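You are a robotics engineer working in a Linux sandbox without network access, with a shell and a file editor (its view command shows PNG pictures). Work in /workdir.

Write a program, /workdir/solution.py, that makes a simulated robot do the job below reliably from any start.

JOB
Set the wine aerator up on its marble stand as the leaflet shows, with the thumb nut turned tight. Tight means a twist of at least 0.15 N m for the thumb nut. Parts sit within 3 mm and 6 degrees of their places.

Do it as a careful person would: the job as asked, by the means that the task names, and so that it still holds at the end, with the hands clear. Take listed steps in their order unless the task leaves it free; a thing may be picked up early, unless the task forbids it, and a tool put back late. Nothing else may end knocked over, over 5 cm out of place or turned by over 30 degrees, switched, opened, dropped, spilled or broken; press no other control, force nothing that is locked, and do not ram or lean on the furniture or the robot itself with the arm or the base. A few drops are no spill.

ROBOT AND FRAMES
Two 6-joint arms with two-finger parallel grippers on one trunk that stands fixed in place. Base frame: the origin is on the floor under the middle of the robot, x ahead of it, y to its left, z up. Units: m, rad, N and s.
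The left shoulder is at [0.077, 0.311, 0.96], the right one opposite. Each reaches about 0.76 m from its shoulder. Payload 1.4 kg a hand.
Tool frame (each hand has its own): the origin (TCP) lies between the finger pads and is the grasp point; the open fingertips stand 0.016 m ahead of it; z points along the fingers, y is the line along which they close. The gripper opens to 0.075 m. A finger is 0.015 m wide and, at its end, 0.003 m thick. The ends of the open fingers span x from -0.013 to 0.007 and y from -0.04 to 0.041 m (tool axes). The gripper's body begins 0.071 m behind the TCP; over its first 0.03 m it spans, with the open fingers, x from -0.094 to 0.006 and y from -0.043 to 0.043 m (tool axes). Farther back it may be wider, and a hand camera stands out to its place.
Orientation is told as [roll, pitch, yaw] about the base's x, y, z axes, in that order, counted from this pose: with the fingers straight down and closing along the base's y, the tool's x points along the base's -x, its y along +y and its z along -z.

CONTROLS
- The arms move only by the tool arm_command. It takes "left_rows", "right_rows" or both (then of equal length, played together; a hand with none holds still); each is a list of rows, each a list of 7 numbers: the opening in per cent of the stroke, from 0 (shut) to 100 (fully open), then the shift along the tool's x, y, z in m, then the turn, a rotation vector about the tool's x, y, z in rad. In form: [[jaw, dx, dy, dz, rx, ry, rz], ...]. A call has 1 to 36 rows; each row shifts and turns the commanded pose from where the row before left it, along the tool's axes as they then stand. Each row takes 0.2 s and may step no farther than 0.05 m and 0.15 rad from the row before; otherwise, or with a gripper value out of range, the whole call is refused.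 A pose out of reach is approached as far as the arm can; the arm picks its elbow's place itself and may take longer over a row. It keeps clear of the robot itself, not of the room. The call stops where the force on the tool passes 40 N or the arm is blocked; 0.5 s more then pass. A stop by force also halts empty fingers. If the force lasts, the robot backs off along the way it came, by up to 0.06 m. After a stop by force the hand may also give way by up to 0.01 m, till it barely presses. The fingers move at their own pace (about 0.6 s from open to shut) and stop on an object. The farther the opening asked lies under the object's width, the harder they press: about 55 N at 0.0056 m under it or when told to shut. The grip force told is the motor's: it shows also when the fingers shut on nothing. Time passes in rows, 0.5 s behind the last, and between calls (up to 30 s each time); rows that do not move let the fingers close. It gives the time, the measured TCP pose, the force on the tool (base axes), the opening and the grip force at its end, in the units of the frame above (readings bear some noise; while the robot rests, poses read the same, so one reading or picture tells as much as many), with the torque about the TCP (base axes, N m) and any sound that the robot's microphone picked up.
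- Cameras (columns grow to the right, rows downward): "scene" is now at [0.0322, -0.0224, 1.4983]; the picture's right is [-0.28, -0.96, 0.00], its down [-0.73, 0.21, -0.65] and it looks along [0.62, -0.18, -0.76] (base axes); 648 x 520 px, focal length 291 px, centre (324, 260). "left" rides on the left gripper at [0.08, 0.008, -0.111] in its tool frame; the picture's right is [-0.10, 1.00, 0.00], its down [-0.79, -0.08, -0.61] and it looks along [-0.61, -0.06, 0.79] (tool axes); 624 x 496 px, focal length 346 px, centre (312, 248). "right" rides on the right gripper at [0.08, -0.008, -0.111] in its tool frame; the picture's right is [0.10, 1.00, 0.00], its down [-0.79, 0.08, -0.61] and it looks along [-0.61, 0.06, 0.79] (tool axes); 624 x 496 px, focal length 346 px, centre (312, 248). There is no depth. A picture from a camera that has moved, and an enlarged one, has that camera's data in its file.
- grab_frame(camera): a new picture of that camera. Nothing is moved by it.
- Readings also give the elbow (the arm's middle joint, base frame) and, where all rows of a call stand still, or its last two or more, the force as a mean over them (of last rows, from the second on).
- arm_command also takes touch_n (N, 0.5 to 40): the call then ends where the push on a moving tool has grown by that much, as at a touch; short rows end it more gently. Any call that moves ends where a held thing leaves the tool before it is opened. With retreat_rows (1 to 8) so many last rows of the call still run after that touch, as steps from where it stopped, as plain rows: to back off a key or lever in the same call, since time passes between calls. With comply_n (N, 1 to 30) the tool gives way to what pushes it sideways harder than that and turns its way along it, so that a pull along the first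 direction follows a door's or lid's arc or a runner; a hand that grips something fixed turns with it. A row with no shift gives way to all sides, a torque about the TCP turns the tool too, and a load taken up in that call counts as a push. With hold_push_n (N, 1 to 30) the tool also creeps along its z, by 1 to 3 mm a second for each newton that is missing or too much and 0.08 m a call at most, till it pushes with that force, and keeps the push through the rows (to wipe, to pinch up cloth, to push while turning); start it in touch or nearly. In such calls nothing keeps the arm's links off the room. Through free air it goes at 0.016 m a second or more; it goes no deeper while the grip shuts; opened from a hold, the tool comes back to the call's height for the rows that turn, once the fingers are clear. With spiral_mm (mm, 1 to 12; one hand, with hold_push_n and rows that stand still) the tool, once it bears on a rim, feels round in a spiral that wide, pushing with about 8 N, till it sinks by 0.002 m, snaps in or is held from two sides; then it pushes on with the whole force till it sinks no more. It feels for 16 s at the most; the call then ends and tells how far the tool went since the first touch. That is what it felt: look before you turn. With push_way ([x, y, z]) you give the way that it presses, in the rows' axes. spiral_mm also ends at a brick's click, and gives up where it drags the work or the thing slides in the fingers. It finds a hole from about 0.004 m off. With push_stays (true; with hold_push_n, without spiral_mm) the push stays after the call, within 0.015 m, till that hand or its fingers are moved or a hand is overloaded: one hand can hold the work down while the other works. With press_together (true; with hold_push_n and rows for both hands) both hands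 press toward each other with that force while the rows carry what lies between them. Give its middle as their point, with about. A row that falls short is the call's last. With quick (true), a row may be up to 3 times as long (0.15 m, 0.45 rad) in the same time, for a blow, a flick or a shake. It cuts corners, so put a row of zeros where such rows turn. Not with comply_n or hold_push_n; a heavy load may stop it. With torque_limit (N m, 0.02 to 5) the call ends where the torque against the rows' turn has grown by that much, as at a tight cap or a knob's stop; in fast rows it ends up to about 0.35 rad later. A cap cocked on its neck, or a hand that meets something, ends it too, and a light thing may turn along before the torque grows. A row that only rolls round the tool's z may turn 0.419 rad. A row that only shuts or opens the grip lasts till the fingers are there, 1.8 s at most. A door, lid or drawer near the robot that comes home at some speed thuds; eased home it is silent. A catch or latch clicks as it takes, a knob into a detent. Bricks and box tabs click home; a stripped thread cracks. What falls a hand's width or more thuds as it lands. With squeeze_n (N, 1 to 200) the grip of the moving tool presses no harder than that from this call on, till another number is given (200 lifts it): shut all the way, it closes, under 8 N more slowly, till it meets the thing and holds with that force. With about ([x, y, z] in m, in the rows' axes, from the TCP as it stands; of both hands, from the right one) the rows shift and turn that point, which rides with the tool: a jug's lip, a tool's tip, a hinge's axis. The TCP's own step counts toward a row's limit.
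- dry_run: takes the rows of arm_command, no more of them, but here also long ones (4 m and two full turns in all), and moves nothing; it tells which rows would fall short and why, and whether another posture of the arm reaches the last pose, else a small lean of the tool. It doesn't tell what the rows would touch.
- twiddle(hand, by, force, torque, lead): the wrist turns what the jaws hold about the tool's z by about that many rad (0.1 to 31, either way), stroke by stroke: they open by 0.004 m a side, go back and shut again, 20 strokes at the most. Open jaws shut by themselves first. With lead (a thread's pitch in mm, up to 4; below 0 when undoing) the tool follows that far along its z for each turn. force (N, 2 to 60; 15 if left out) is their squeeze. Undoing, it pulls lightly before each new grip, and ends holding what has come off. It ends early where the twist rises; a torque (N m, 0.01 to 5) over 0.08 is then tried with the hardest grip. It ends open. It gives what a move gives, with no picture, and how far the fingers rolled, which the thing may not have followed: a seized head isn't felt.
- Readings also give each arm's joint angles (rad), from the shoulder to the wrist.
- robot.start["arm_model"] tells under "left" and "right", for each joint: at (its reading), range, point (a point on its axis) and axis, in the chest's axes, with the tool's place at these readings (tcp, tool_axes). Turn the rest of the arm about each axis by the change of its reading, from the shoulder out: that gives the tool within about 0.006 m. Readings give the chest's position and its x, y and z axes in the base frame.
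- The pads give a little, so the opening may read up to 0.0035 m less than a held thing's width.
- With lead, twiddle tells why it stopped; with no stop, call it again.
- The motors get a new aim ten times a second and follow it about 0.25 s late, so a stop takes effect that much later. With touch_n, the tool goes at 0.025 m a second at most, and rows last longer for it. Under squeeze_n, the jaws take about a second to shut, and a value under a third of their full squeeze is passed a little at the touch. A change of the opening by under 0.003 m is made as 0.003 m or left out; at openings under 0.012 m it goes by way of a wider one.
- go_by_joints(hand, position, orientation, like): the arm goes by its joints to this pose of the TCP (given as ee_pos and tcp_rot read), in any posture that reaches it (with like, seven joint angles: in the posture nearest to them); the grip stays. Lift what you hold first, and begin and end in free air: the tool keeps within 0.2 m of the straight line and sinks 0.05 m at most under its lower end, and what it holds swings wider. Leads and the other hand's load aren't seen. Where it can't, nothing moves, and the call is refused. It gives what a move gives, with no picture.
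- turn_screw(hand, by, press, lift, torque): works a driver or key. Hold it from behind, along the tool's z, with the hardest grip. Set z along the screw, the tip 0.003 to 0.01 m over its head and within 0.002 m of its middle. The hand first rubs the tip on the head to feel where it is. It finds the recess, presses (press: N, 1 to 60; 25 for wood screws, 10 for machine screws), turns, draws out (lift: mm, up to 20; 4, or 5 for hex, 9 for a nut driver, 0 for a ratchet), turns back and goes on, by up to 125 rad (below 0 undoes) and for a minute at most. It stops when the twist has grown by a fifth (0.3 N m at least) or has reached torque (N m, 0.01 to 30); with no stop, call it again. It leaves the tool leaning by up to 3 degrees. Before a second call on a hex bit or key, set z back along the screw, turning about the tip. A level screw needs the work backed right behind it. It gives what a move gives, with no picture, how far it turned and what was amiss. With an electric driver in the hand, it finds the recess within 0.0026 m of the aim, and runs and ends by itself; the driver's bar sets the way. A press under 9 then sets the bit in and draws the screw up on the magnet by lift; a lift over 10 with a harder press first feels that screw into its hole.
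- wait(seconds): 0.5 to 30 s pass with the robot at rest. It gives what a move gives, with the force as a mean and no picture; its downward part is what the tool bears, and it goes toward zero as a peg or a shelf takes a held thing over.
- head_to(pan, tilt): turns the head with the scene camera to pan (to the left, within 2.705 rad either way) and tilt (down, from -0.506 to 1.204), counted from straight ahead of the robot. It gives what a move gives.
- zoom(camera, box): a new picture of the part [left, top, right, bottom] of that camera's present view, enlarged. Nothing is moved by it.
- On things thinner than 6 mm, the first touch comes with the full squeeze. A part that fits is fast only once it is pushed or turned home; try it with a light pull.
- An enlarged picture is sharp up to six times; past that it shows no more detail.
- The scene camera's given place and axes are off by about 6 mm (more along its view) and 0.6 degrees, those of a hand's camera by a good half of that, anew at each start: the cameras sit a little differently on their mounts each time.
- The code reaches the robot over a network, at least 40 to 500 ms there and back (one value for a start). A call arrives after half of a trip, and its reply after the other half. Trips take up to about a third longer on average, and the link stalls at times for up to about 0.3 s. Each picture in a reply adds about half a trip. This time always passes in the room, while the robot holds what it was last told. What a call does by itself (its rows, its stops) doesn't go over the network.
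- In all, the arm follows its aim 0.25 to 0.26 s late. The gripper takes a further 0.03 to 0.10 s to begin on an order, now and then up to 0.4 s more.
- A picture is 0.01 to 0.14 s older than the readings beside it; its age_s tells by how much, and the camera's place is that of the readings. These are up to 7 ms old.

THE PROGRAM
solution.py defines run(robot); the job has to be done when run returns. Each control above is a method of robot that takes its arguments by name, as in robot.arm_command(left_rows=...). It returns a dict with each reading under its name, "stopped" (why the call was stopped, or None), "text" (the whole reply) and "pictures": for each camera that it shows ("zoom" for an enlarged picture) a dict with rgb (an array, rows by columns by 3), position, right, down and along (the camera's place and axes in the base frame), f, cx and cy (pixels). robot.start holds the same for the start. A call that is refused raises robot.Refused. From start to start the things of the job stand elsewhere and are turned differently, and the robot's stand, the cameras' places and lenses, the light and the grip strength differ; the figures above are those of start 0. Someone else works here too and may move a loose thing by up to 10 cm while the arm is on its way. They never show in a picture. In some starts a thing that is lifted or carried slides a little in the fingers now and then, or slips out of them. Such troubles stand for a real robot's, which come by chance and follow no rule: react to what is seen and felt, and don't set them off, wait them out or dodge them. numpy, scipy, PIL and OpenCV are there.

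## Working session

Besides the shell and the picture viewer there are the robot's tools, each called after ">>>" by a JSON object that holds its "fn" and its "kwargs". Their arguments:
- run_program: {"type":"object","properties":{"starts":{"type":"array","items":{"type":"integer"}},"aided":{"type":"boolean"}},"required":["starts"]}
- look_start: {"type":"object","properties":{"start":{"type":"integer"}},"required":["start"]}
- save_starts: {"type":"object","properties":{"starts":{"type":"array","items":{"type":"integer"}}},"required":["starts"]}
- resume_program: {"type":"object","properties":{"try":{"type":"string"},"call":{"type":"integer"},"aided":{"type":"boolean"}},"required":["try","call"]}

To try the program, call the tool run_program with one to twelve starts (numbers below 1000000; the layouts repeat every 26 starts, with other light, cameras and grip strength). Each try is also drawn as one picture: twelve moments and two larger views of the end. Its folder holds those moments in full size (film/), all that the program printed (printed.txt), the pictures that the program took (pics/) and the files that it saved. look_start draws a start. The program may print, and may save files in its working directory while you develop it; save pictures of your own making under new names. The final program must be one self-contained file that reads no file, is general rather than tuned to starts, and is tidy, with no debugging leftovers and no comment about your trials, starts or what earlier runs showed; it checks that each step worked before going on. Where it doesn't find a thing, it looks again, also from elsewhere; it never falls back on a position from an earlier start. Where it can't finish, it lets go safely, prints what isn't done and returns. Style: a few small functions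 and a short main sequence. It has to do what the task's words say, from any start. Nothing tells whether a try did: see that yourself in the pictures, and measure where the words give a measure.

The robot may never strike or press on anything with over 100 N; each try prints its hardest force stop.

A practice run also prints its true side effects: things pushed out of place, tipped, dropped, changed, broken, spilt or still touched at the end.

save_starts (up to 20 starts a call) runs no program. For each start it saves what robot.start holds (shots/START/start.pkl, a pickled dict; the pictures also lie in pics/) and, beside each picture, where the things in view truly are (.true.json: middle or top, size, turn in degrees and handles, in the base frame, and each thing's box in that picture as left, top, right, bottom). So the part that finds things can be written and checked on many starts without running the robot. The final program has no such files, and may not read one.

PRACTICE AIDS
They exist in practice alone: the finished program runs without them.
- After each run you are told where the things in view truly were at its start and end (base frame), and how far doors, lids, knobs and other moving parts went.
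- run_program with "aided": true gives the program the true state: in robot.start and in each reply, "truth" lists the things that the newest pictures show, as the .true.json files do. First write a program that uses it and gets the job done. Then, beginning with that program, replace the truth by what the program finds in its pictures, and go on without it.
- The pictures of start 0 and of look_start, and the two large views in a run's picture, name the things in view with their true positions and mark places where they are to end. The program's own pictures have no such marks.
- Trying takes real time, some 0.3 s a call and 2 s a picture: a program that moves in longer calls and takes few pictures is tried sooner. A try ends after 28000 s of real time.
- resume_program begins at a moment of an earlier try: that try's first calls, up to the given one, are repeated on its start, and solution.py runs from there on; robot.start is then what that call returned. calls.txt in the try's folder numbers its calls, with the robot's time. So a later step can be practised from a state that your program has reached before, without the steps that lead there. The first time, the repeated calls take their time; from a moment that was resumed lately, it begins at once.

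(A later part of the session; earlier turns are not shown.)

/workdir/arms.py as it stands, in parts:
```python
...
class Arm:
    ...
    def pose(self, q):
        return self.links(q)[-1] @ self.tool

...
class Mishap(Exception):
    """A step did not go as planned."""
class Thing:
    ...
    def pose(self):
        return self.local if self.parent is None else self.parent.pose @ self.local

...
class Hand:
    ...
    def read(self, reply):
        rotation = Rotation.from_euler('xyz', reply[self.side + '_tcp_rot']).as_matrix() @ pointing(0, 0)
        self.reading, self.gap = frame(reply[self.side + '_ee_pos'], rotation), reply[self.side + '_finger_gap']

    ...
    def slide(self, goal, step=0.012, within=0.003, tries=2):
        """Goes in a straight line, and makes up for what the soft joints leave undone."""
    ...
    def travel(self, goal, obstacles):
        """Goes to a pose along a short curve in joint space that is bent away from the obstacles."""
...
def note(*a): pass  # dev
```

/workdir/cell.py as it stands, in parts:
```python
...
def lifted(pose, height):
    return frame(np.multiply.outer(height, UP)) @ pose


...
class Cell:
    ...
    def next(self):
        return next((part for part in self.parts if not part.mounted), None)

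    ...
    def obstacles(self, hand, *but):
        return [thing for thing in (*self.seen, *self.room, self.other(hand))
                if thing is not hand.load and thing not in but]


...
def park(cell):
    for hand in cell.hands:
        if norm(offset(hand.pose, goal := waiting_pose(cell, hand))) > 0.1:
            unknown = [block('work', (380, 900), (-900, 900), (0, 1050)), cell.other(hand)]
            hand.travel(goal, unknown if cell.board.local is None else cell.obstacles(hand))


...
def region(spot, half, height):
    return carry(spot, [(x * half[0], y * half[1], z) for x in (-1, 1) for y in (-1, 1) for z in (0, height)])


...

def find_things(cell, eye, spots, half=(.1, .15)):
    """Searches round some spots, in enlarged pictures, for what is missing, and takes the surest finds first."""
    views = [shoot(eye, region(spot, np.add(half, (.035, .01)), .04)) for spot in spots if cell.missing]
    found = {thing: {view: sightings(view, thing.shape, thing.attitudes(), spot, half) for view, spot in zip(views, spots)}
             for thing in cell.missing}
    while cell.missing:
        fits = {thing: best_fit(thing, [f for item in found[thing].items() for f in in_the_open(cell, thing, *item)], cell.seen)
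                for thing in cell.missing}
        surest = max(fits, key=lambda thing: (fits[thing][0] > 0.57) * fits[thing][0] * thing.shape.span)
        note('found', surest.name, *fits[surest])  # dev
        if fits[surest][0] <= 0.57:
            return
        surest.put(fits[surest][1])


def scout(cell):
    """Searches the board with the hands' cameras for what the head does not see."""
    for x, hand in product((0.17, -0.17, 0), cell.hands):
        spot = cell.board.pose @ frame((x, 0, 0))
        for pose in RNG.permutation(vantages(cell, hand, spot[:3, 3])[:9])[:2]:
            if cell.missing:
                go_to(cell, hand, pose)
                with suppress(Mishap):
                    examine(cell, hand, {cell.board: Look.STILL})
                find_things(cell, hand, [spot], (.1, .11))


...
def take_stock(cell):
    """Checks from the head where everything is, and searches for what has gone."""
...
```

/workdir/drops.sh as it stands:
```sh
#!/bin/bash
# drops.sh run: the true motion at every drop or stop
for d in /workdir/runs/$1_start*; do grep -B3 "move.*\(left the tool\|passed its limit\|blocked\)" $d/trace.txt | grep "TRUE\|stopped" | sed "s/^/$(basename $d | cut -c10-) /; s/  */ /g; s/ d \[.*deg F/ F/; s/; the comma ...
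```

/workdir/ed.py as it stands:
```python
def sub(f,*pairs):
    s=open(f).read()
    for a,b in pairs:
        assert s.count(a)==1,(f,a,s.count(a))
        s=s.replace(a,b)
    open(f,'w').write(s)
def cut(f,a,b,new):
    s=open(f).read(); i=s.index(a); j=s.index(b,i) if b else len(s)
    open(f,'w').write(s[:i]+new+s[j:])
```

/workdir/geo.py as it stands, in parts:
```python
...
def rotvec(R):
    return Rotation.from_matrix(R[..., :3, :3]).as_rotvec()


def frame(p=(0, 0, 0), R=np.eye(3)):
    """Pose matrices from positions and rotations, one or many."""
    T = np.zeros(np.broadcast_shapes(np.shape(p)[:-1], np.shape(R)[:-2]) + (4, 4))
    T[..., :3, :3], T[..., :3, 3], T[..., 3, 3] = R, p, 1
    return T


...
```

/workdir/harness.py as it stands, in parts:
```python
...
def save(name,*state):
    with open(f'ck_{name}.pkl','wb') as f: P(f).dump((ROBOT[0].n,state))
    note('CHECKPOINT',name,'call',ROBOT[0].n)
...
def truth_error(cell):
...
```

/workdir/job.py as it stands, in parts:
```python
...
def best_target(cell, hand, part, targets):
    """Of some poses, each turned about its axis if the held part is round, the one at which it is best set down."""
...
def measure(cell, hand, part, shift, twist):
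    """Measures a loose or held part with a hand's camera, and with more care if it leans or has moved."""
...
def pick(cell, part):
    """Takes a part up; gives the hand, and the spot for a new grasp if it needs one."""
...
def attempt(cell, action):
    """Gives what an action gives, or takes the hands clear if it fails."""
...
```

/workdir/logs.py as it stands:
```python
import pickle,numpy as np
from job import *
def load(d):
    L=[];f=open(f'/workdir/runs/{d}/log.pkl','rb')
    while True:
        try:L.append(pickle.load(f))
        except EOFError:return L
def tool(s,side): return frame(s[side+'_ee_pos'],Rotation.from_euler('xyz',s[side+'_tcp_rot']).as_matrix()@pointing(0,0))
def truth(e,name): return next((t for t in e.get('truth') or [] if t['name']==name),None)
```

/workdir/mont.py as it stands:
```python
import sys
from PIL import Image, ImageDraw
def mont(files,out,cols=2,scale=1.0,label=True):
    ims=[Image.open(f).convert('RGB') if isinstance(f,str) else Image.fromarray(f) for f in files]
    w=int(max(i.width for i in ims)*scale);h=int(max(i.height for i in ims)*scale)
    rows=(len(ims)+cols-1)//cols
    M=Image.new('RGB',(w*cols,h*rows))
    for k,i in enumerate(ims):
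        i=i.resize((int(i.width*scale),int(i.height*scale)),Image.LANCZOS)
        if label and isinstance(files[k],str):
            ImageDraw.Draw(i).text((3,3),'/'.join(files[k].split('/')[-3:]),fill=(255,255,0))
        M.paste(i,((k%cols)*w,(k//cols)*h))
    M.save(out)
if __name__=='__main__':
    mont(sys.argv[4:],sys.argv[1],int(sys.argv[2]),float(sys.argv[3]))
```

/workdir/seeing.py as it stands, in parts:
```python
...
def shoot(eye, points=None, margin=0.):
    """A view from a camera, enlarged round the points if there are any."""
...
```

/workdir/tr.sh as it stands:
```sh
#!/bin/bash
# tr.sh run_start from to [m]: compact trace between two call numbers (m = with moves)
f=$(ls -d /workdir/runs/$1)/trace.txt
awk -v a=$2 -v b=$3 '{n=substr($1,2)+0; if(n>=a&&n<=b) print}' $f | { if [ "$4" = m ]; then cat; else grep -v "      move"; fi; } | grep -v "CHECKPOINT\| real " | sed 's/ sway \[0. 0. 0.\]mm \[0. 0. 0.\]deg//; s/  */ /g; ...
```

```bash
cd /workdir && for r in 016 018 020 022 024; do ./drops.sh $r | grep -i "left the tool\|TRUE" | sed "s/^/$r /" | cut -c1-140; done; grep -h "failed" runs/023_*/printed.txt
```

```text
018 5 [26 41s] TRUE drip cup [0.4, 0.073, 0.804] -> [0.4, 0.073, 0.778] yaw -115 tilt 0
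018 5 [26 41s] move right 21 F [-1.1 -2. -2.2] T [ 0.09 -0.02 -0.01] gap 0.0126 stopped in row 1 (right hand): the held thing left the tool
020 11 [91 134s] TRUE marble aerator stand [0.467, 0.035, 0.88] -> [0.471, 0.035, 0.883] yaw -45 tilt 2
020 11 [92 135s] TRUE marble aerator stand [0.471, 0.035, 0.883] -> [0.468, 0.036, 0.88] yaw -46 tilt 0
020 28 [303 513s] move right 7 F [-3.1 -1.5 -0.6] T [-0.04 0.03 0.07] gap 0 stopped in row 7 (right hand): the held thing left the tool
020 28 [352 582s] TRUE sediment sieve [0.609, -0.225, 0.807] -> [0.706, -0.3, 0.772] yaw -88 tilt 0
020 28 [352 582s] move right 25 F [0.7 0.1 0.7] T [-0.01 0.05 0.01] gap 0.0204 stopped in row 7 (right hand): the held thing left the tool
020 30 [339 522s] move right 7 F [-1. 0.5 -0.8] T [ 0. -0.01 -0.02] gap 0.0168 stopped in row 7 (right hand): the held thing left the tool
020 31 [27 56s] TRUE drip cup [0.533, 0.003, 0.882] -> [0.526, 0.0, 0.869] yaw -81 tilt 11
020 36 [26 49s] TRUE drip cup [0.355, 0.131, 0.805] -> [0.345, 0.063, 0.788] yaw 96 tilt 24
020 36 [26 49s] move left 23 F [ 0.6 -0.7 -1.1] T [ 0.04 -0.09 0.01] gap 0.035 stopped in row 6 (left hand): the held thing left the tool
020 38 [23 33s] move right 3 F [-3. -2.1 -0.1] T [ 0.06 -0.02 -0.04] gap 0.0299 stopped in row 3 (right hand): the held thing left the tool
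020 38 [53 75s] TRUE drip cup [0.513, -0.005, 0.839] -> [0.514, 0.002, 0.839] yaw -54 tilt 11
020 38 [93 131s] TRUE ring arm [0.514, 0.172, 0.819] -> [0.54, 0.177, 0.779] yaw -90 tilt 0
020 38 [93 131s] move left 21 F [-1. -0.4 0.3] T [ 0. 0.02 -0.04] gap 0 stopped in row 4 (left hand): the held thing left the tool
020 38 [160 218s] move left 6 F [-1.5 0.5 0. ] T [ 0.03 -0.04 0.01] gap 0 stopped in row 1 (left hand): the held thing left the tool
020 38 [436 664s] TRUE sediment sieve [0.447, -0.217, 0.809] -> [0.498, -0.205, 0.781] yaw -94 tilt 0
020 38 [436 664s] move right 25 F [ 1.8 0. -0.9] T [-0.01 0.04 0.01] gap 0.0139 stopped in row 5 (right hand): the held thing left the tool
022 38 [117 152s] TRUE thumb nut [0.407, 0.143, 0.805] -> [0.419, 0.146, 0.778] yaw 178 tilt 0
022 38 [117 152s] move left 12 F [-0.2 0.5 -0.2] T [-0.01 0.02 -0.01] gap 0.0002 stopped in row 5 (left hand): the held thing left the tool
022 38 [141 185s] TRUE thumb nut [0.417, 0.144, 0.802] -> [0.429, 0.142, 0.778] yaw 179 tilt 0
022 38 [141 185s] move right 10 F [-2.1 -3.1 -1. ] T [ 0. -0.04 -0.02] gap 0 stopped in row 5 (right hand): the held thing left the tool
022 38 [422 634s] move right 7 F [0.2 0.6 2.9] T [ 0. 0.08 -0.05] gap 0.0007 stopped in row 1 (right hand): the held thing left the tool
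024 55 [24 34s] move right 3 F [ 0.2 0.8 -0.6] T [0. 0.04 0.01] gap 0.0295 stopped in row 3 (right hand): the held thing left the tool
024 61 [25 40s] move right 3 F [-0.9 -0.8 0.5] T [-0.03 0.03 -0.06] gap 0.0299 stopped in row 3 (right hand): the held thing left the tool
024 61 [117 176s] move left 3 F [ 0.4 0.1 -0.5] T [0. 0.02 0.02] gap 0 stopped in row 3 (left hand): the held thing left the tool
A step failed: stopped in row 4 (left hand): the held thing left the tool; the commanded pose is now the measured one
A step failed: the drip cup is not where it was
```

```bash
cd /workdir && for d in runs/018_start* runs/020_start* runs/022_start* runs/024_start*; do awk -v d=$(basename $d) '/ plan /{p=$4" "$5} /move.*left the tool/{print d, $1, p}' $d/trace.txt; done; echo; cat runs/018_start*/trace.txt runs/020_start*/trace.txt runs/022_start*/trace.txt runs/024_start*/trace.txt | awk '/ plan /{p=$4" "$5} /gripped/{n[p]++} END{for(k in n) print k,n[k]}'; cat slides.py | head -30
```

```text
018_start5 [26 drip cup
020_start28 [303 aerator right
020_start28 [352 sieve right
020_start30 [339 aerator right
020_start36 [26 drip cup
020_start38 [23 drip cup
020_start38 [93 ring arm
020_start38 [160 thumb nut
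020_start38 [436 sieve right
022_start38 [117 thumb nut
022_start38 [141 thumb nut
022_start38 [422 sieve right
024_start55 [24 drip cup
024_start61 [25 drip cup
024_start61 [117 thumb nut

aerator left 6
sieve right 31
sieve left 2
ring arm 44
drip cup 42
aerator right 26
thumb nut 39
"""dev: in-hand movement of held parts, from look snapshots"""
import sys,glob,job,harness
from job import *
for d in sorted(glob.glob(f'/workdir/runs/{sys.argv[1]}_start*')):
    out=[];first=None
    for f in sorted(glob.glob(d+'/ov/*.pkl')):
        c=harness.U(open(f,'rb')).load()[0]
        p=[h.load for h in c.hands if h.load]
        if not p: first=None; continue
        p=p[0]
        if first is None: first=p.local
        o=offset(first@frame(p.shape.middle),p.local@frame(p.shape.middle)); a=np.degrees(np.arccos(np.clip(first[:3,2]@p.local[:3,2],-1,1)))
        if norm(o[:3])>0.0025 or a>3: out.append(f"{f[-7:-4]} {p.name.split()[-1]} {(o[:3]*1000).round(1)} {a:.0f}deg"); first=p.local
    print(d.split('/')[-1],' | '.join(out))
```

```bash
cd /workdir && ./tr.sh 020_start28 300 322 m | cut -c1-160; ./tr.sh 020_start30 337 352 m | cut -c1-160; python - <<'EOF'
from logs import *
for d,a,b in (('020_start28',300,312),('020_start30',337,348)):
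    L=load(d)
    for e in L[a:b]:
        t=truth(e,'wine aerator')
        if t: print(d,e['n'],t['centre'],t['tilt'],t['size'] if 'size' in t else '',[l for l in e['text'].splitlines() if 'heard' in l])
EOF
```

```text
[300] fit right x1.6 aerator0.88 sway [-0.2 0.2 -0.1]mm [0. 0.1 -0.1]deg 
[301] move right 2 d [-1.3 0.1 11.9]mm [-0.1 0. 0.2]deg F [-5.4 -3.3 1.6] T [-0.12 0.09 0.02] gap 0.0749 
[302] move right 1 d [0. 0. 0.]mm [0. 0. 0.]deg F [-0.5 0.3 0.1] T [-0.03 -0.01 -0.01] gap 0.0509 
[302] gripped 0.0509
[303] move right 7 d [-54. -1. -51.9]mm [-0. 0. 0.]deg F [-3.1 -1.5 -0.6] T [-0.04 0.03 0.07] gap 0 stopped in row 7 (right hand): the held thing left the tool;
[303] MISHAP stopped in row 7 (right hand): the held thing left the tool; the commanded pose is now the measured one
[304] move right 1 d [0. 0. 0.]mm [0. 0. 0.]deg F [0.2 -0.4 0.] T [-0.02 0.02 0.01] gap 0.0149 
[305] move right 4 d [1.1 -0.6 -39.9]mm [-0. 0. 0.]deg F [3.6 2.4 -0.4] T [0.04 -0.08 -0.01] gap 0.0149 
[306] move right 4 d [-28.5 0.3 -28.1]mm [-0.2 0.3 -0.1]deg F [-3. -1.3 -2.5] T [0.01 -0.1 -0.06] gap 0.0149 
[307] move right 13 d [216. -284.9 -137.1]mm [26.7 47.8 61.2]deg F [-3.2 2.4 -2.8] T [0. -0.02 -0.01] gap 0.0149 
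[308] fit scene x5.0 stand0.89 
[309] fit scene x6.0 holder0.93 
[310] fit scene x6.0 sieve0.82 
[314] found aerator 0.8416 p[371.1 -83.6 769.5] yaw-44.6 tilt1.1
[314] vs truth: stand [-8. 4. 1.] cup[-1 0 0] arm[1 1 0] nut[0 0 1] aerator[1 -1 0] sieve[2 0 -1]
[314] plan aerator right 0.5617 (6,4) False
[315] move right 14 d [-159.8 307.7 187.]mm [-25.5 -48.2 -60.8]deg F [0. 0.7 3.8] T [-0.11 0.05 -0.05] gap 0.0744 
[316] fit right x1.4 aerator0.80 sway [-0.3 0.9 0.3]mm [0. -0.1 0.3]deg 
[317] move right 2 d [-3.6 -2.3 16.3]mm [0.3 0. 1.4]deg F [-4.4 -1.9 1.] T [-0.05 0.07 0.01] gap 0.0744 
[318] move right 3 d [-2.1 0.9 27.3]mm [0.1 -0.2 0.5]deg F [-2.4 -3.3 1.1] T [-0.04 0.12 0.07] gap 0.0744 
[319] fit right x1.6 aerator0.87 sway [0.3 -1.3 -0.2]mm [-0. 0.1 -0.3]deg 
[320] move right 3 d [-1.1 1.3 12.9]mm [0. 0.1 -0.4]deg F [-3.2 -3.5 1.] T [-0.03 0.01 0.02] gap 0.0744 
[321] move right 1 d [1.6 0.3 0.7]mm [-0.1 0. -0.1]deg F [-1.3 -1.5 2.9] T [0. 0.05 -0.01] gap 0.0744 
[322] move right 1 d [0. 0. 0.]mm [0. 0. 0.]deg F [-0.7 -0.2 0.5] T [0.05 0.03 0.] gap 0.0509 
[322] gripped 0.0509
[337] move right 1 d [2.2 -0.7 -2.5]mm [0.1 0.2 -0.2]deg F [7.8 0.7 -2.8] T [0.02 0.08 -0.05] gap 0.0749 
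[338] move right 1 d [0. 0. 0.]mm [0. 0. 0.]deg F [-0.8 0.1 0.7] T [0.01 -0.04 0.03] gap 0.0515 
[338] gripped 0.0515
[339] move right 7 d [-56.5 -0.7 -49.2]mm [0. 0. -0.]deg F [-1. 0.5 -0.8] T [0. -0.01 -0.02] gap 0.0168 stopped in row 7 (right hand): the held thing left the t
[339] MISHAP stopped in row 7 (right hand): the held thing left the tool; the commanded pose is now the measured one
[340] move right 1 d [0. 0. 0.]mm [0. 0. 0.]deg F [-0.4 -0.2 0.4] T [0.02 -0.01 0.03] gap 0.0316 
[341] move right 4 d [-1.4 -0.8 -39.9]mm [-0. -0. 0.]deg F [5.4 0.2 -0.7] T [-0.01 -0.08 0.02] gap 0.0316 
[342] move right 4 d [-29.5 0.3 -28.7]mm [0.1 0.2 0.1]deg F [0.2 -1.1 -3.2] T [-0.01 -0.1 0.08] gap 0.0316 
[343] move right 14 d [273.9 -227.6 -148.4]mm [10.9 49.2 17.4]deg F [3.8 -1.7 1.8] T [-0.06 -0.04 -0.05] gap 0.0316 
[344] fit scene x6.0 stand0.92 
[345] fit scene x6.0 holder0.90 
[346] fit scene x6.0 sieve0.90 
[350] found aerator 0.8915 p[575.1 -265.5 769.8] yaw-45.3 tilt0.1
[350] vs truth: stand [-7. 0. 1.] cup[1 -1 0] arm[0 1 0] nut[0 0 1] aerator[1 -1 0] sieve[2 0 -1]
[350] plan aerator right 0.8064 (3,4) False
[351] move right 15 d [-234.4 249.1 204.4]mm [-10.7 -49. -16.7]deg F [-2.9 0. 1.4] T [-0.02 0.11 0.01] gap 0.0741 
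[352] fit right x1.4 aerator0.82 sway [-0. 0.5 -0.1]mm [0. -0. 0.1]deg 
020_start28 300 [0.378, -0.085, 0.819] 0 [0.052, 0.052, 0.1] []
020_start28 301 [0.378, -0.085, 0.819] 0 [0.052, 0.052, 0.1] []
020_start28 302 [0.378, -0.085, 0.819] 0 [0.052, 0.052, 0.1] []
020_start28 303 [0.377, -0.087, 0.819] 0 [0.052, 0.052, 0.1] []
020_start28 304 [0.377, -0.087, 0.819] 0 [0.052, 0.052, 0.1] []
020_start28 305 [0.377, -0.087, 0.819] 0 [0.052, 0.052, 0.1] []
020_start28 306 [0.377, -0.087, 0.819] 0 [0.052, 0.052, 0.1] []
020_start28 307 [0.377, -0.087, 0.819] 0 [0.052, 0.052, 0.1] []
020_start28 308 [0.377, -0.087, 0.819] 0 [0.052, 0.052, 0.1] []
020_start28 309 [0.377, -0.087, 0.819] 0 [0.052, 0.052, 0.1] []
020_start28 310 [0.377, -0.087, 0.819] 0 [0.052, 0.052, 0.1] []
020_start28 311 [0.377, -0.087, 0.819] 0 [0.052, 0.052, 0.1] []
020_start30 337 [0.581, -0.266, 0.819] 0 [0.052, 0.052, 0.1] []
020_start30 338 [0.581, -0.265, 0.819] 1 [0.052, 0.052, 0.1] []
020_start30 339 [0.582, -0.265, 0.819] 1 [0.052, 0.052, 0.1] []
020_start30 340 [0.582, -0.265, 0.819] 0 [0.052, 0.052, 0.1] []
020_start30 341 [0.582, -0.265, 0.819] 0 [0.052, 0.052, 0.1] []
020_start30 342 [0.582, -0.265, 0.819] 0 [0.052, 0.052, 0.1] []
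020_start30 343 [0.582, -0.265, 0.819] 0 [0.052, 0.052, 0.1] []
020_start30 344 [0.582, -0.265, 0.819] 0 [0.052, 0.052, 0.1] []
020_start30 345 [0.582, -0.265, 0.819] 0 [0.052, 0.052, 0.1] []
020_start30 346 [0.582, -0.265, 0.819] 0 [0.052, 0.052, 0.1] []
020_start30 347 [0.582, -0.265, 0.819] 0 [0.052, 0.052, 0.1] []
```

```bash
cd /workdir && python - <<'EOF'
import json
code='''
for part in cell.parts:
    note('TEST let_go',part.name)
    attempt(cell,lambda c:pick(c,part))
    r=any(attempt(cell,let_go) for _ in range(3)); note('TEST result',r)
    attempt(cell,take_stock); import harness; harness.truth_error(cell)
import cell as C
orig=C.find_things
C.find_things=lambda c,eye,*a: None if eye is c.head else orig(c,eye,*a)
for part in (cell.cup,cell.nut,cell.ring_arm):
    note('TEST scout',part.name)
    part.local=None
    def ts(c):
        park(c); scout(c)
    attempt(cell,ts); harness.truth_error(cell)
C.find_things=orig
attempt(cell,let_go)
'''
json.dump({"try":"024_start57","call":13,"code":code},open('resume.json','w'))
EOF
```

```text
(no output)
```

>>> {"fn": "resume_program", "kwargs": {"try": "024_start57", "call": 13, "aided": true}}

```text
start 57: the program ran to its end; ended at 264 s after 184 calls; force stops 0; side effects: none; picture: runs/026_start57/film.png
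truly, at the start (base frame, m): marble aerator stand middle [0.508, -0.005, 0.88], turned -90.0 degrees; drip cup middle [0.399, 0.074, 0.778], turned -112.0 degrees; ring arm middle [0.518, 0.17, 0.779], turned -90.0 degrees; wine aerator middle [0.395, -0.049, 0.819], turned 67.0 degrees; sediment sieve middle [0.53, -0.181, 0.781], turned -4.0 degrees; thumb nut middle [0.558, 0.261, 0.771], turned -92.0 degrees; black work board middle [0.468, 0.0, 0.796], turned -90.0 degrees; aerator leaflet middle [0.678, -0.01, 0.893], turned -90.0 degrees
truly, at the end (base frame, m): marble aerator stand middle [0.508, -0.005, 0.88], turned -90.0 degrees; drip cup middle [0.401, 0.116, 0.778], turned -76.0 degrees; ring arm middle [0.478, 0.186, 0.779], turned -98.0 degrees; wine aerator middle [0.424, -0.135, 0.822], turned 67.0 degrees; sediment sieve middle [0.518, -0.211, 0.781], turned -13.0 degrees; thumb nut middle [0.43, 0.211, 0.778], turned -125.0 degrees
truly, parts that move: middle table drawer slides from 0 (shut) to 330 (open) mm: 0 at the start, 0 to 0 on the way, 0 at the end; left table drawer slides from 0 (shut) to 330 (open) mm: 0 at the start, 0 to 0 on the way, 0 at the end; power and volume knob turns from 0 (shut) to 240 (open) degrees: -0 at the start, -0 to -0 on the way, -0 at the end; right table drawer slides from 0 (shut) to 330 (open) mm: 0 at the start, 0 to 0 on the way, 0 at the end
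```

```bash
cd /workdir && grep "TEST\|MISHAP\|MISSED\|found\|truth\|Error\|stopped" runs/026_start57/trace.txt | cut -c1-140; cat runs/026_start57/printed.txt
```

```text
[13 11s] TEST let_go drip cup
[34 46s] TEST result True
[41 46s] vs truth: stand [ 4. -9.  1.] cup[1 1 0] arm[1 0 1] nut[-2 -2  7] aerator[-1  1  0] sieve[-1 -1  0]
[41 46s] TEST let_go ring arm
[64 82s] TEST result True
[71 82s] vs truth: stand [ 4. -9.  1.] cup[1 1 0] arm[2 1 1] nut[-2 -2  7] aerator[-1  1  0] sieve[-1 -1 -1]
[71 82s] TEST let_go thumb nut
[93 116s] TEST result True
[100 116s] vs truth: stand [ 4. -9.  1.] cup[1 1 1] arm[2 1 1] nut[2 2 1] aerator[-1  1  0] sieve[-1 -1 -1]
[100 116s] TEST let_go aerator
[121 155s] TEST result True
[128 155s] vs truth: stand [ 4. -9.  1.] cup[1 1 1] arm[2 1 1] nut[2 2 1] aerator[-3  1  1] sieve[-1 -1 -1]
[128 155s] TEST let_go sieve
[147 186s] TEST result True
[154 186s] vs truth: stand [ 4. -9.  1.] cup[1 1 1] arm[2 1 1] nut[2 2 1] aerator[-2  1  1] sieve[-3  0  1]
[154 186s] TEST scout drip cup
[157 195s] found drip cup 0.3629 p[ 543.3 -104.8  773.8] yaw-90.5 tilt37.5
[160 198s] found drip cup 0.6005 p[ 547.4 -117.3  771.8] yaw-90.7 tilt37.9
[160 198s] vs truth: stand [ 4. -9.  1.] cup[ 148 -224    0] arm[2 1 1] nut[2 2 1] aerator[-2  1  1] sieve[-3  0  1]
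[160 198s] TEST scout thumb nut
[164 210s] found thumb nut 0.0688 p[ 449.8 -143.5  770.7] yaw-88.0 tilt26.2
[167 214s] found thumb nut 0.07302 p[ 451.9 -136.1  771. ] yaw-87.9 tilt25.9
[171 222s] found thumb nut 0.1779 p[ 467.  -118.2  771.3] yaw-90.7 tilt25.4
[174 224s] found thumb nut 0.1484 p[ 403.7 -178.1  770.8] yaw-87.8 tilt26.1
[178 230s] found thumb nut 0.8772 p[435.9 203.4 769.5] yaw-90.7 tilt0.9
[178 230s] vs truth: stand [ 4. -9.  1.] cup[ 148 -224    0] arm[2 1 1] nut[2 2 0] aerator[-2  1  1] sieve[-3  0  1]
[178 230s] TEST scout ring arm
[182 238s] found ring arm 0.2493 p[ 480.4 -108.3  767.4] yaw-156.9 tilt9.5
[185 242s] found ring arm 0.2871 p[ 386.7 -210.3  771.8] yaw64.3 tilt7.2
[189 250s] found ring arm 0.2944 p[457.8 -83.2 764.3] yaw-118.3 tilt9.4
[192 254s] found ring arm 0.3087 p[ 496.9 -128.4  765.4] yaw-163.4 tilt8.8
[196 259s] found ring arm 0.9177 p[490.8 221.9 770.1] yaw-98.8 tilt0.3
[196 259s] vs truth: stand [ 4. -9.  1.] cup[ 148 -224    0] arm[2 1 0] nut[2 2 0] aerator[-2  1  1] sieve[-3  0  1]
```

View /workdir/runs/026_start57/film.png

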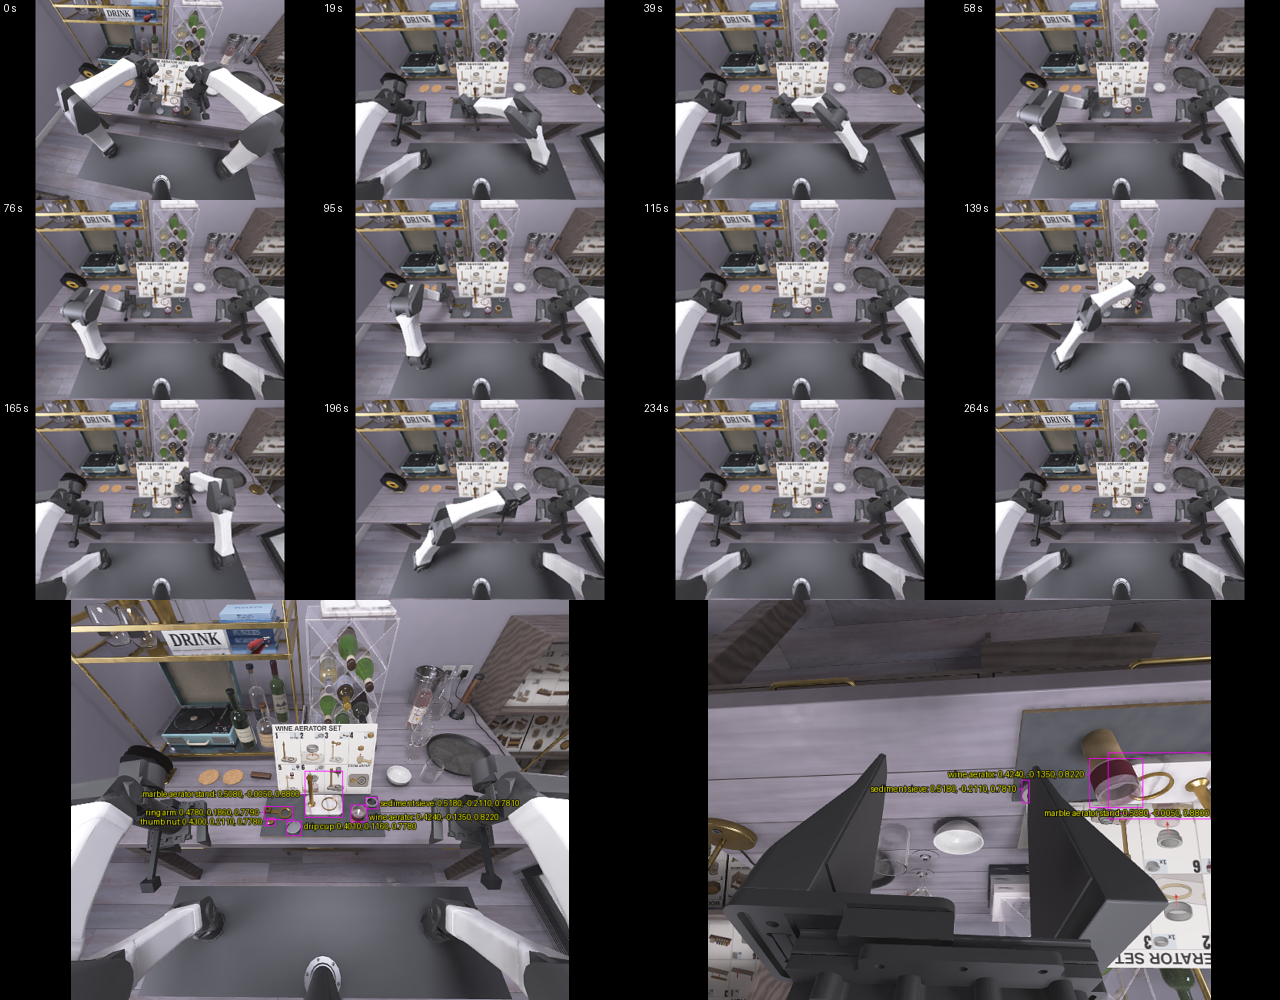

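```bash
cd /workdir && python - <<'EOF'
from ed import *
sub('cell.py',("def find_things(cell, eye, spots, half=(.1, .15)):","def find_things(cell, eye, spots, half=(.1, .15), sure=0.57):"),
("(fits[thing][0] > 0.57)","(fits[thing][0] > sure)"),("if fits[surest][0] <= 0.57:","if fits[surest][0] <= sure:"),
("find_things(cell, hand, [spot], (.1, .11))","find_things(cell, hand, [spot], (.1, .11), 0.7)"))
EOF
cat > slips.py <<'EOF'
"""dev: how high and far the hand was when a part slipped out, and how the part landed"""
import sys,glob,os
from logs import *
for d in sorted(sum([glob.glob(f'runs/{r}_start*') for r in sys.argv[1:]],[])):
    if not os.path.exists(d+'/log.pkl'): continue
    L=load(os.path.basename(d)); g=None
    for k,e in enumerate(L):
        if 'squeeze_n' in e['args']: g=e
        if 'left the tool' in (e.get('stopped') or '') and g:
            s='left' if 'left_rows' in e['args'] else 'right'
            p0=np.array(g['state'][s+'_ee_pos']); dp=(np.array(e['state'][s+'_ee_pos'])-p0)*1000
            t=min(g['truth'],key=lambda t:norm(np.array(t['centre'])-p0)) if g.get('truth') else None
            t2=t and next((truth(x,t['name']) for x in L[k+2:] if truth(x,t['name'])),None)
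            print(d[5:],e['n'],t and t['name'],'up',round(dp[2]),'side',round(norm(dp[:2])),'dt',round(e['time_s']-g['time_s'],1),'landed',t2 and (np.round((np.array(t2['centre'])-t['centre'])*1000),t2['tilt']))
EOF
python slips.py 018 020 022 024
```

```text
018_start5 26 drip cup up 33 side 2 dt 4.2 landed (array([0., 0., 0.]), 0)
020_start28 303 wine aerator up 64 side 0 dt 2.9 landed (array([-1., -2.,  0.]), 0)
020_start28 352 sediment sieve up 195 side 34 dt 4.8 landed (array([ 97., -75.,  -9.]), 0)
020_start30 339 wine aerator up 70 side 1 dt 2.3 landed (array([1., 0., 0.]), 0)
020_start36 26 drip cup up 159 side 84 dt 5.0 landed (array([-12., -67.,  10.]), 24)
020_start38 23 drip cup up 28 side 0 dt 1.9 landed (array([-1.,  0.,  0.]), 0)
020_start38 93 ring arm up 120 side 60 dt 4.9 landed (array([22.,  7.,  0.]), 0)
020_start38 160 thumb nut up 33 side 6 dt 5.2 landed (array([-2.,  0.,  0.]), 0)
020_start38 436 sediment sieve up 135 side 70 dt 4.9 landed (array([49., 12.,  0.]), 0)
022_start38 117 thumb nut up 135 side 36 dt 6.3 landed (array([11.,  4.,  0.]), 0)
022_start38 141 thumb nut up 139 side 29 dt 6.0 landed (array([10., -4.,  0.]), 0)
022_start38 422 sediment sieve up 31 side 2 dt 7.3 landed (array([-6., -3.,  0.]), 0)
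024_start55 24 drip cup up 29 side 1 dt 2.3 landed (array([-1., -2.,  0.]), 0)
024_start61 25 drip cup up 26 side 1 dt 2.0 landed (array([-1., -1.,  0.]), 0)
024_start61 117 thumb nut up 27 side 1 dt 2.2 landed (array([-1., -1.,  0.]), 0)
```

```bash
cd /workdir && grep "plan aerator\|CHECKPOINT" runs/022_start52/trace.txt | tail -4; python - <<'EOF'
import pickle,numpy as np
s=pickle.load(open('shots/0/start.pkl','rb'))
print(np.round(s['arm_model']['left']['range'],2).tolist())
EOF
python - <<'EOF'
import json
code='''
import harness,arms
part=cell.aerator
hand,_=pick(cell,part)
measure(cell,hand,part,.002,.05)
orig=hand.command
def command(moves,**k):
    rows=np.c_[np.where(np.arange(len(moves))<1,hand.jaw,100.),moves[:,:3,3],rotvec(moves)].tolist()[:8]
    hand.read(robot.arm_command(**{hand.side+'_rows':rows})); hand.jaw=100.
    raise Mishap('test drop')
hand.command=command
goal=lifted(cell.stand.pose@frame((.025,0,.21)),0)
try: hand.travel(best_target(cell,hand,part,goal)@inv(part.local),cell.obstacles(hand))
except Mishap as m: note(m)
del hand.command
part.parent=part.local=hand.load=None
park(cell); robot.wait(seconds=3)
harness.save(str(robot.n),cell)
shoot(cell.head,region(cell.board.pose,(.25,.12),.1))
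note(robot.truth['wine aerator'])
'''
json.dump({"try":"024_start57","call":13,"code":code},open('/workdir/resume.json','w'))
EOF
```

```text
[315 483s] CHECKPOINT 315 call 315
[315 483s] plan aerator right 0.4174 (9,4) False
[349 532s] CHECKPOINT 349 call 349
[378 570s] CHECKPOINT 378 call 378
[[-2.58, 3.02], [-1.54, 2.06], [0.0, 0.0], [0.03, 3.05], [-1.54, 1.54], [0.03, 3.11], [-2.06, 2.06]]
```

>>> {"fn": "resume_program", "kwargs": {"try": "024_start57", "call": 13, "aided": true}}

```text
start 57: the program ran to its end; ended at 39 s after 17 calls; force stops 0; side effects: aerator body is still touched; picture: runs/027_start57/film.png
truly, at the start (base frame, m): marble aerator stand middle [0.508, -0.005, 0.88], turned -90.0 degrees; drip cup middle [0.399, 0.074, 0.778], turned -112.0 degrees; ring arm middle [0.518, 0.17, 0.779], turned -90.0 degrees; wine aerator middle [0.395, -0.049, 0.819], turned 67.0 degrees; sediment sieve middle [0.53, -0.181, 0.781], turned -4.0 degrees; thumb nut middle [0.558, 0.261, 0.771], turned -92.0 degrees; black work board middle [0.468, 0.0, 0.796], turned -90.0 degrees; aerator leaflet middle [0.678, -0.01, 0.893], turned -90.0 degrees
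truly, at the end (base frame, m): marble aerator stand middle [0.508, -0.005, 0.88], turned -90.0 degrees; drip cup middle [0.399, 0.074, 0.778], turned -112.0 degrees; ring arm middle [0.518, 0.17, 0.779], turned -90.0 degrees; wine aerator middle [0.211, 0.332, 0.98], turned 119.0 degrees; sediment sieve middle [0.53, -0.181, 0.781], turned -4.0 degrees; thumb nut middle [0.558, 0.261, 0.771], turned -92.0 degrees
truly, parts that move: middle table drawer slides from 0 (shut) to 330 (open) mm: 0 at the start, 0 to 0 on the way, 0 at the end
```

```bash
cd /workdir && tail -12 runs/027_start57/trace.txt | cut -c1-200; ls runs/027_start57/film; python mont.py tmp/m.png 3 0.8 runs/027_start57/film/{08,09,10,11}*.png 2>/dev/null || ls runs/027_start57/film
```

```text
[24 26s]       move left 1 d [0.4 0.7 1.5]mm [-0.   0.3  0.2]deg F [-4.3  3.2  1. ] T [-0.02  0.    0.01] gap 0.0749 
[25 28s]       move left 1 d [0. 0. 0.]mm [0. 0. 0.]deg F [-1.2  0.9  2.9] T [0.06 0.07 0.02] gap 0.0511 
[25 28s] gripped 0.0511
[26 30s]   TRUE wine aerator [0.395, -0.049, 0.819] -> [0.393, -0.047, 0.889] yaw 67 tilt 1
[26 30s]       move left 7 d [-54.4  -3.2 -51.6]mm [ 0. -0. -0.]deg F [-1.3  1.7 -4.5] T [-0.05 -0.04  0.01] gap 0.0511 
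[27 30s]     fit left x1.4 aerator0.89 sway [-1.  -0.7 -0.8]mm [-0.   0.2 -0.1]deg 
[27 30s] the aerator does not lie well in the hand
[27 30s]     way 0.02835 [0.0927 0.1437] 1
[28 35s]   TRUE wine aerator [0.393, -0.047, 0.889] -> [0.211, 0.332, 0.981] yaw 119 tilt 33
[28 35s]       move left 16 d [ 210.8  332.2 -230.9]mm [-28.8  31.2 -47.8]deg F [ 1.4  0.8 -0.7] T [-0.01 -0.03 -0.05] gap 0.0511 
[29 38s] CHECKPOINT 29 call 29
[30 38s] {'name': 'wine aerator', 'centre': [0.211, 0.332, 0.98], 'size': [0.052, 0.052, 0.1], 'yaw': 119.0, 'tilt': 33, 'foot_top_z': [0.92, 1.04]}
00_11s.png
01_11s.png
02_19s.png
03_19s.png
04_19s.png
05_25s.png
06_25s.png
07_35s.png
08_35s.png
09_35s.png
10_39s.png
11_39s.png
```

View /workdir/runs/027_start57/film.png

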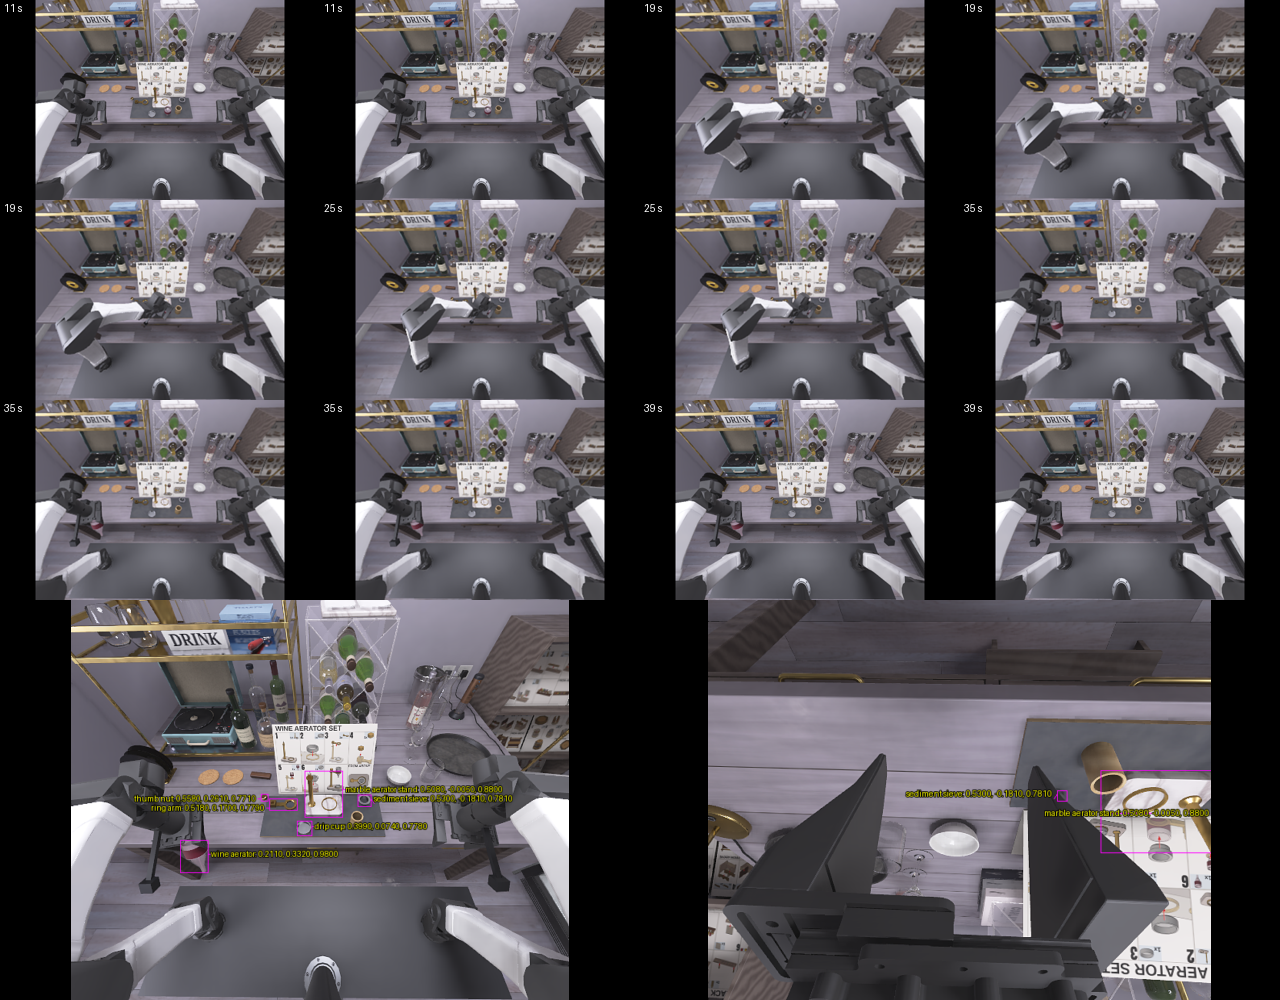

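```bash
cd /workdir && sed -i 's/frame((.025,0,.21)),0)/frame((.025,0,.138)),0)/; s/hand.travel(best_target(cell,hand,part,goal)@inv/hand.travel(lifted(best_target(cell,hand,part,goal),.085)@inv/' resume.json
```

```text
(no output)
```

>>> {"fn": "resume_program", "kwargs": {"try": "024_start57", "call": 13, "aided": true}}

```text
start 57: the program ran to its end; ended at 46 s after 19 calls; force stops 0; side effects: none; picture: runs/028_start57/film.png
truly, at the start (base frame, m): marble aerator stand middle [0.508, -0.005, 0.88], turned -90.0 degrees; drip cup middle [0.399, 0.074, 0.778], turned -112.0 degrees; ring arm middle [0.518, 0.17, 0.779], turned -90.0 degrees; wine aerator middle [0.395, -0.049, 0.819], turned 67.0 degrees; sediment sieve middle [0.53, -0.181, 0.781], turned -4.0 degrees; thumb nut middle [0.558, 0.261, 0.771], turned -92.0 degrees; black work board middle [0.468, 0.0, 0.796], turned -90.0 degrees; aerator leaflet middle [0.678, -0.01, 0.893], turned -90.0 degrees
truly, at the end (base frame, m): marble aerator stand middle [0.508, -0.005, 0.88], turned -90.0 degrees; drip cup middle [0.399, 0.074, 0.778], turned -112.0 degrees; ring arm middle [0.518, 0.17, 0.779], turned -90.0 degrees; wine aerator middle [0.412, -0.05, 0.819], turned 69.0 degrees; sediment sieve middle [0.53, -0.181, 0.781], turned -4.0 degrees; thumb nut middle [0.558, 0.261, 0.771], turned -92.0 degrees
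truly, parts that move: middle table drawer slides from 0 (shut) to 330 (open) mm: 0 at the start, 0 to 0 on the way, 0 at the end
```

```bash
cd /workdir && tail -5 runs/028_start57/trace.txt | cut -c1-200; python - <<'EOF'
import json
code='''
import harness,arms
part=cell.aerator
for k,(v,n) in enumerate((((0.02,-0.01,0.012),2),((-0.012,0.025,0.0),2),((0.0,-0.03,0.0),2))):
    hand,_=pick(cell,part)
    measure(cell,hand,part,.002,.05)
    d=hand.pose[:3,:3].T@v
    hand.read(robot.arm_command(**{hand.side+'_rows':[[hand.jaw if i<n-1 else 100.,*d,0,0,0] for i in range(n+1)]})); hand.jaw=100.
    part.parent=part.local=hand.load=None
    hand.slide(lifted(hand.pose,.05))
    park(cell); robot.wait(seconds=3)
    shoot(cell.head,region(cell.board.pose,(.25,.12),.1))
    note(robot.truth['wine aerator'])
    harness.save(str(robot.n),cell)
    if robot.truth['wine aerator']['tilt']>20: break
    take_stock(cell)
'''
json.dump({"try":"024_start57","call":13,"code":code},open('/workdir/resume.json','w'))
EOF
```

```text
[29 38s] test drop
[29 38s]     way 0.04651 [0.086  0.1385] 1
[30 42s]       move left 18 d [ 333.2  330.5 -123.2]mm [-21.5  32.7 -35.5]deg F [ 1.4 -0.1  2. ] T [ 0.02 -0.01  0.09] gap 0.0749 
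[31 45s] CHECKPOINT 31 call 31
[32 45s] {'name': 'wine aerator', 'centre': [0.412, -0.05, 0.819], 'size': [0.052, 0.052, 0.1], 'yaw': 69.0, 'tilt': 0, 'foot_top_z': [0.769, 0.869]}
```

>>> {"fn": "resume_program", "kwargs": {"try": "024_start57", "call": 13, "aided": true}}

```text
start 57: the program ran to its end; ended at 45 s after 20 calls; force stops 0; side effects: none; picture: runs/029_start57/film.png
truly, at the start (base frame, m): marble aerator stand middle [0.508, -0.005, 0.88], turned -90.0 degrees; drip cup middle [0.399, 0.074, 0.778], turned -112.0 degrees; ring arm middle [0.518, 0.17, 0.779], turned -90.0 degrees; wine aerator middle [0.395, -0.049, 0.819], turned 67.0 degrees; sediment sieve middle [0.53, -0.181, 0.781], turned -4.0 degrees; thumb nut middle [0.558, 0.261, 0.771], turned -92.0 degrees; black work board middle [0.468, 0.0, 0.796], turned -90.0 degrees; aerator leaflet middle [0.678, -0.01, 0.893], turned -90.0 degrees
truly, at the end (base frame, m): marble aerator stand middle [0.508, -0.005, 0.88], turned -90.0 degrees; drip cup middle [0.399, 0.074, 0.778], turned -112.0 degrees; ring arm middle [0.518, 0.17, 0.779], turned -90.0 degrees; wine aerator middle [0.451, -0.093, 0.79], turned 42.0 degrees; sediment sieve middle [0.53, -0.181, 0.781], turned -4.0 degrees; thumb nut middle [0.558, 0.261, 0.771], turned -92.0 degrees
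truly, parts that move: middle table drawer slides from 0 (shut) to 330 (open) mm: 0 at the start, 0 to 0 on the way, 0 at the end
```

```bash
cd /workdir && tail -4 runs/029_start57/trace.txt | cut -c1-200; ls runs/029_start57/pics | tail -2; cp runs/029_start57/pics/$(ls runs/029_start57/pics | grep png | tail -1) tmp/m.png
```

```text
[30 36s]     way 0.02705 [0.0795 0.1385] 61
[31 41s]       move left 16 d [ 301.4  274.2 -186.3]mm [-20.9  24.6 -54.5]deg F [2.  1.5 2.9] T [ 0.01 -0.07 -0.02] gap 0.0749 
[33 45s] {'name': 'wine aerator', 'centre': [0.451, -0.093, 0.79], 'size': [0.052, 0.052, 0.1], 'yaw': 42.0, 'tilt': 71, 'foot_top_z': [0.745, 0.835]}
[33 45s] CHECKPOINT 33 call 33
041_zoom.json
041_zoom.png
```

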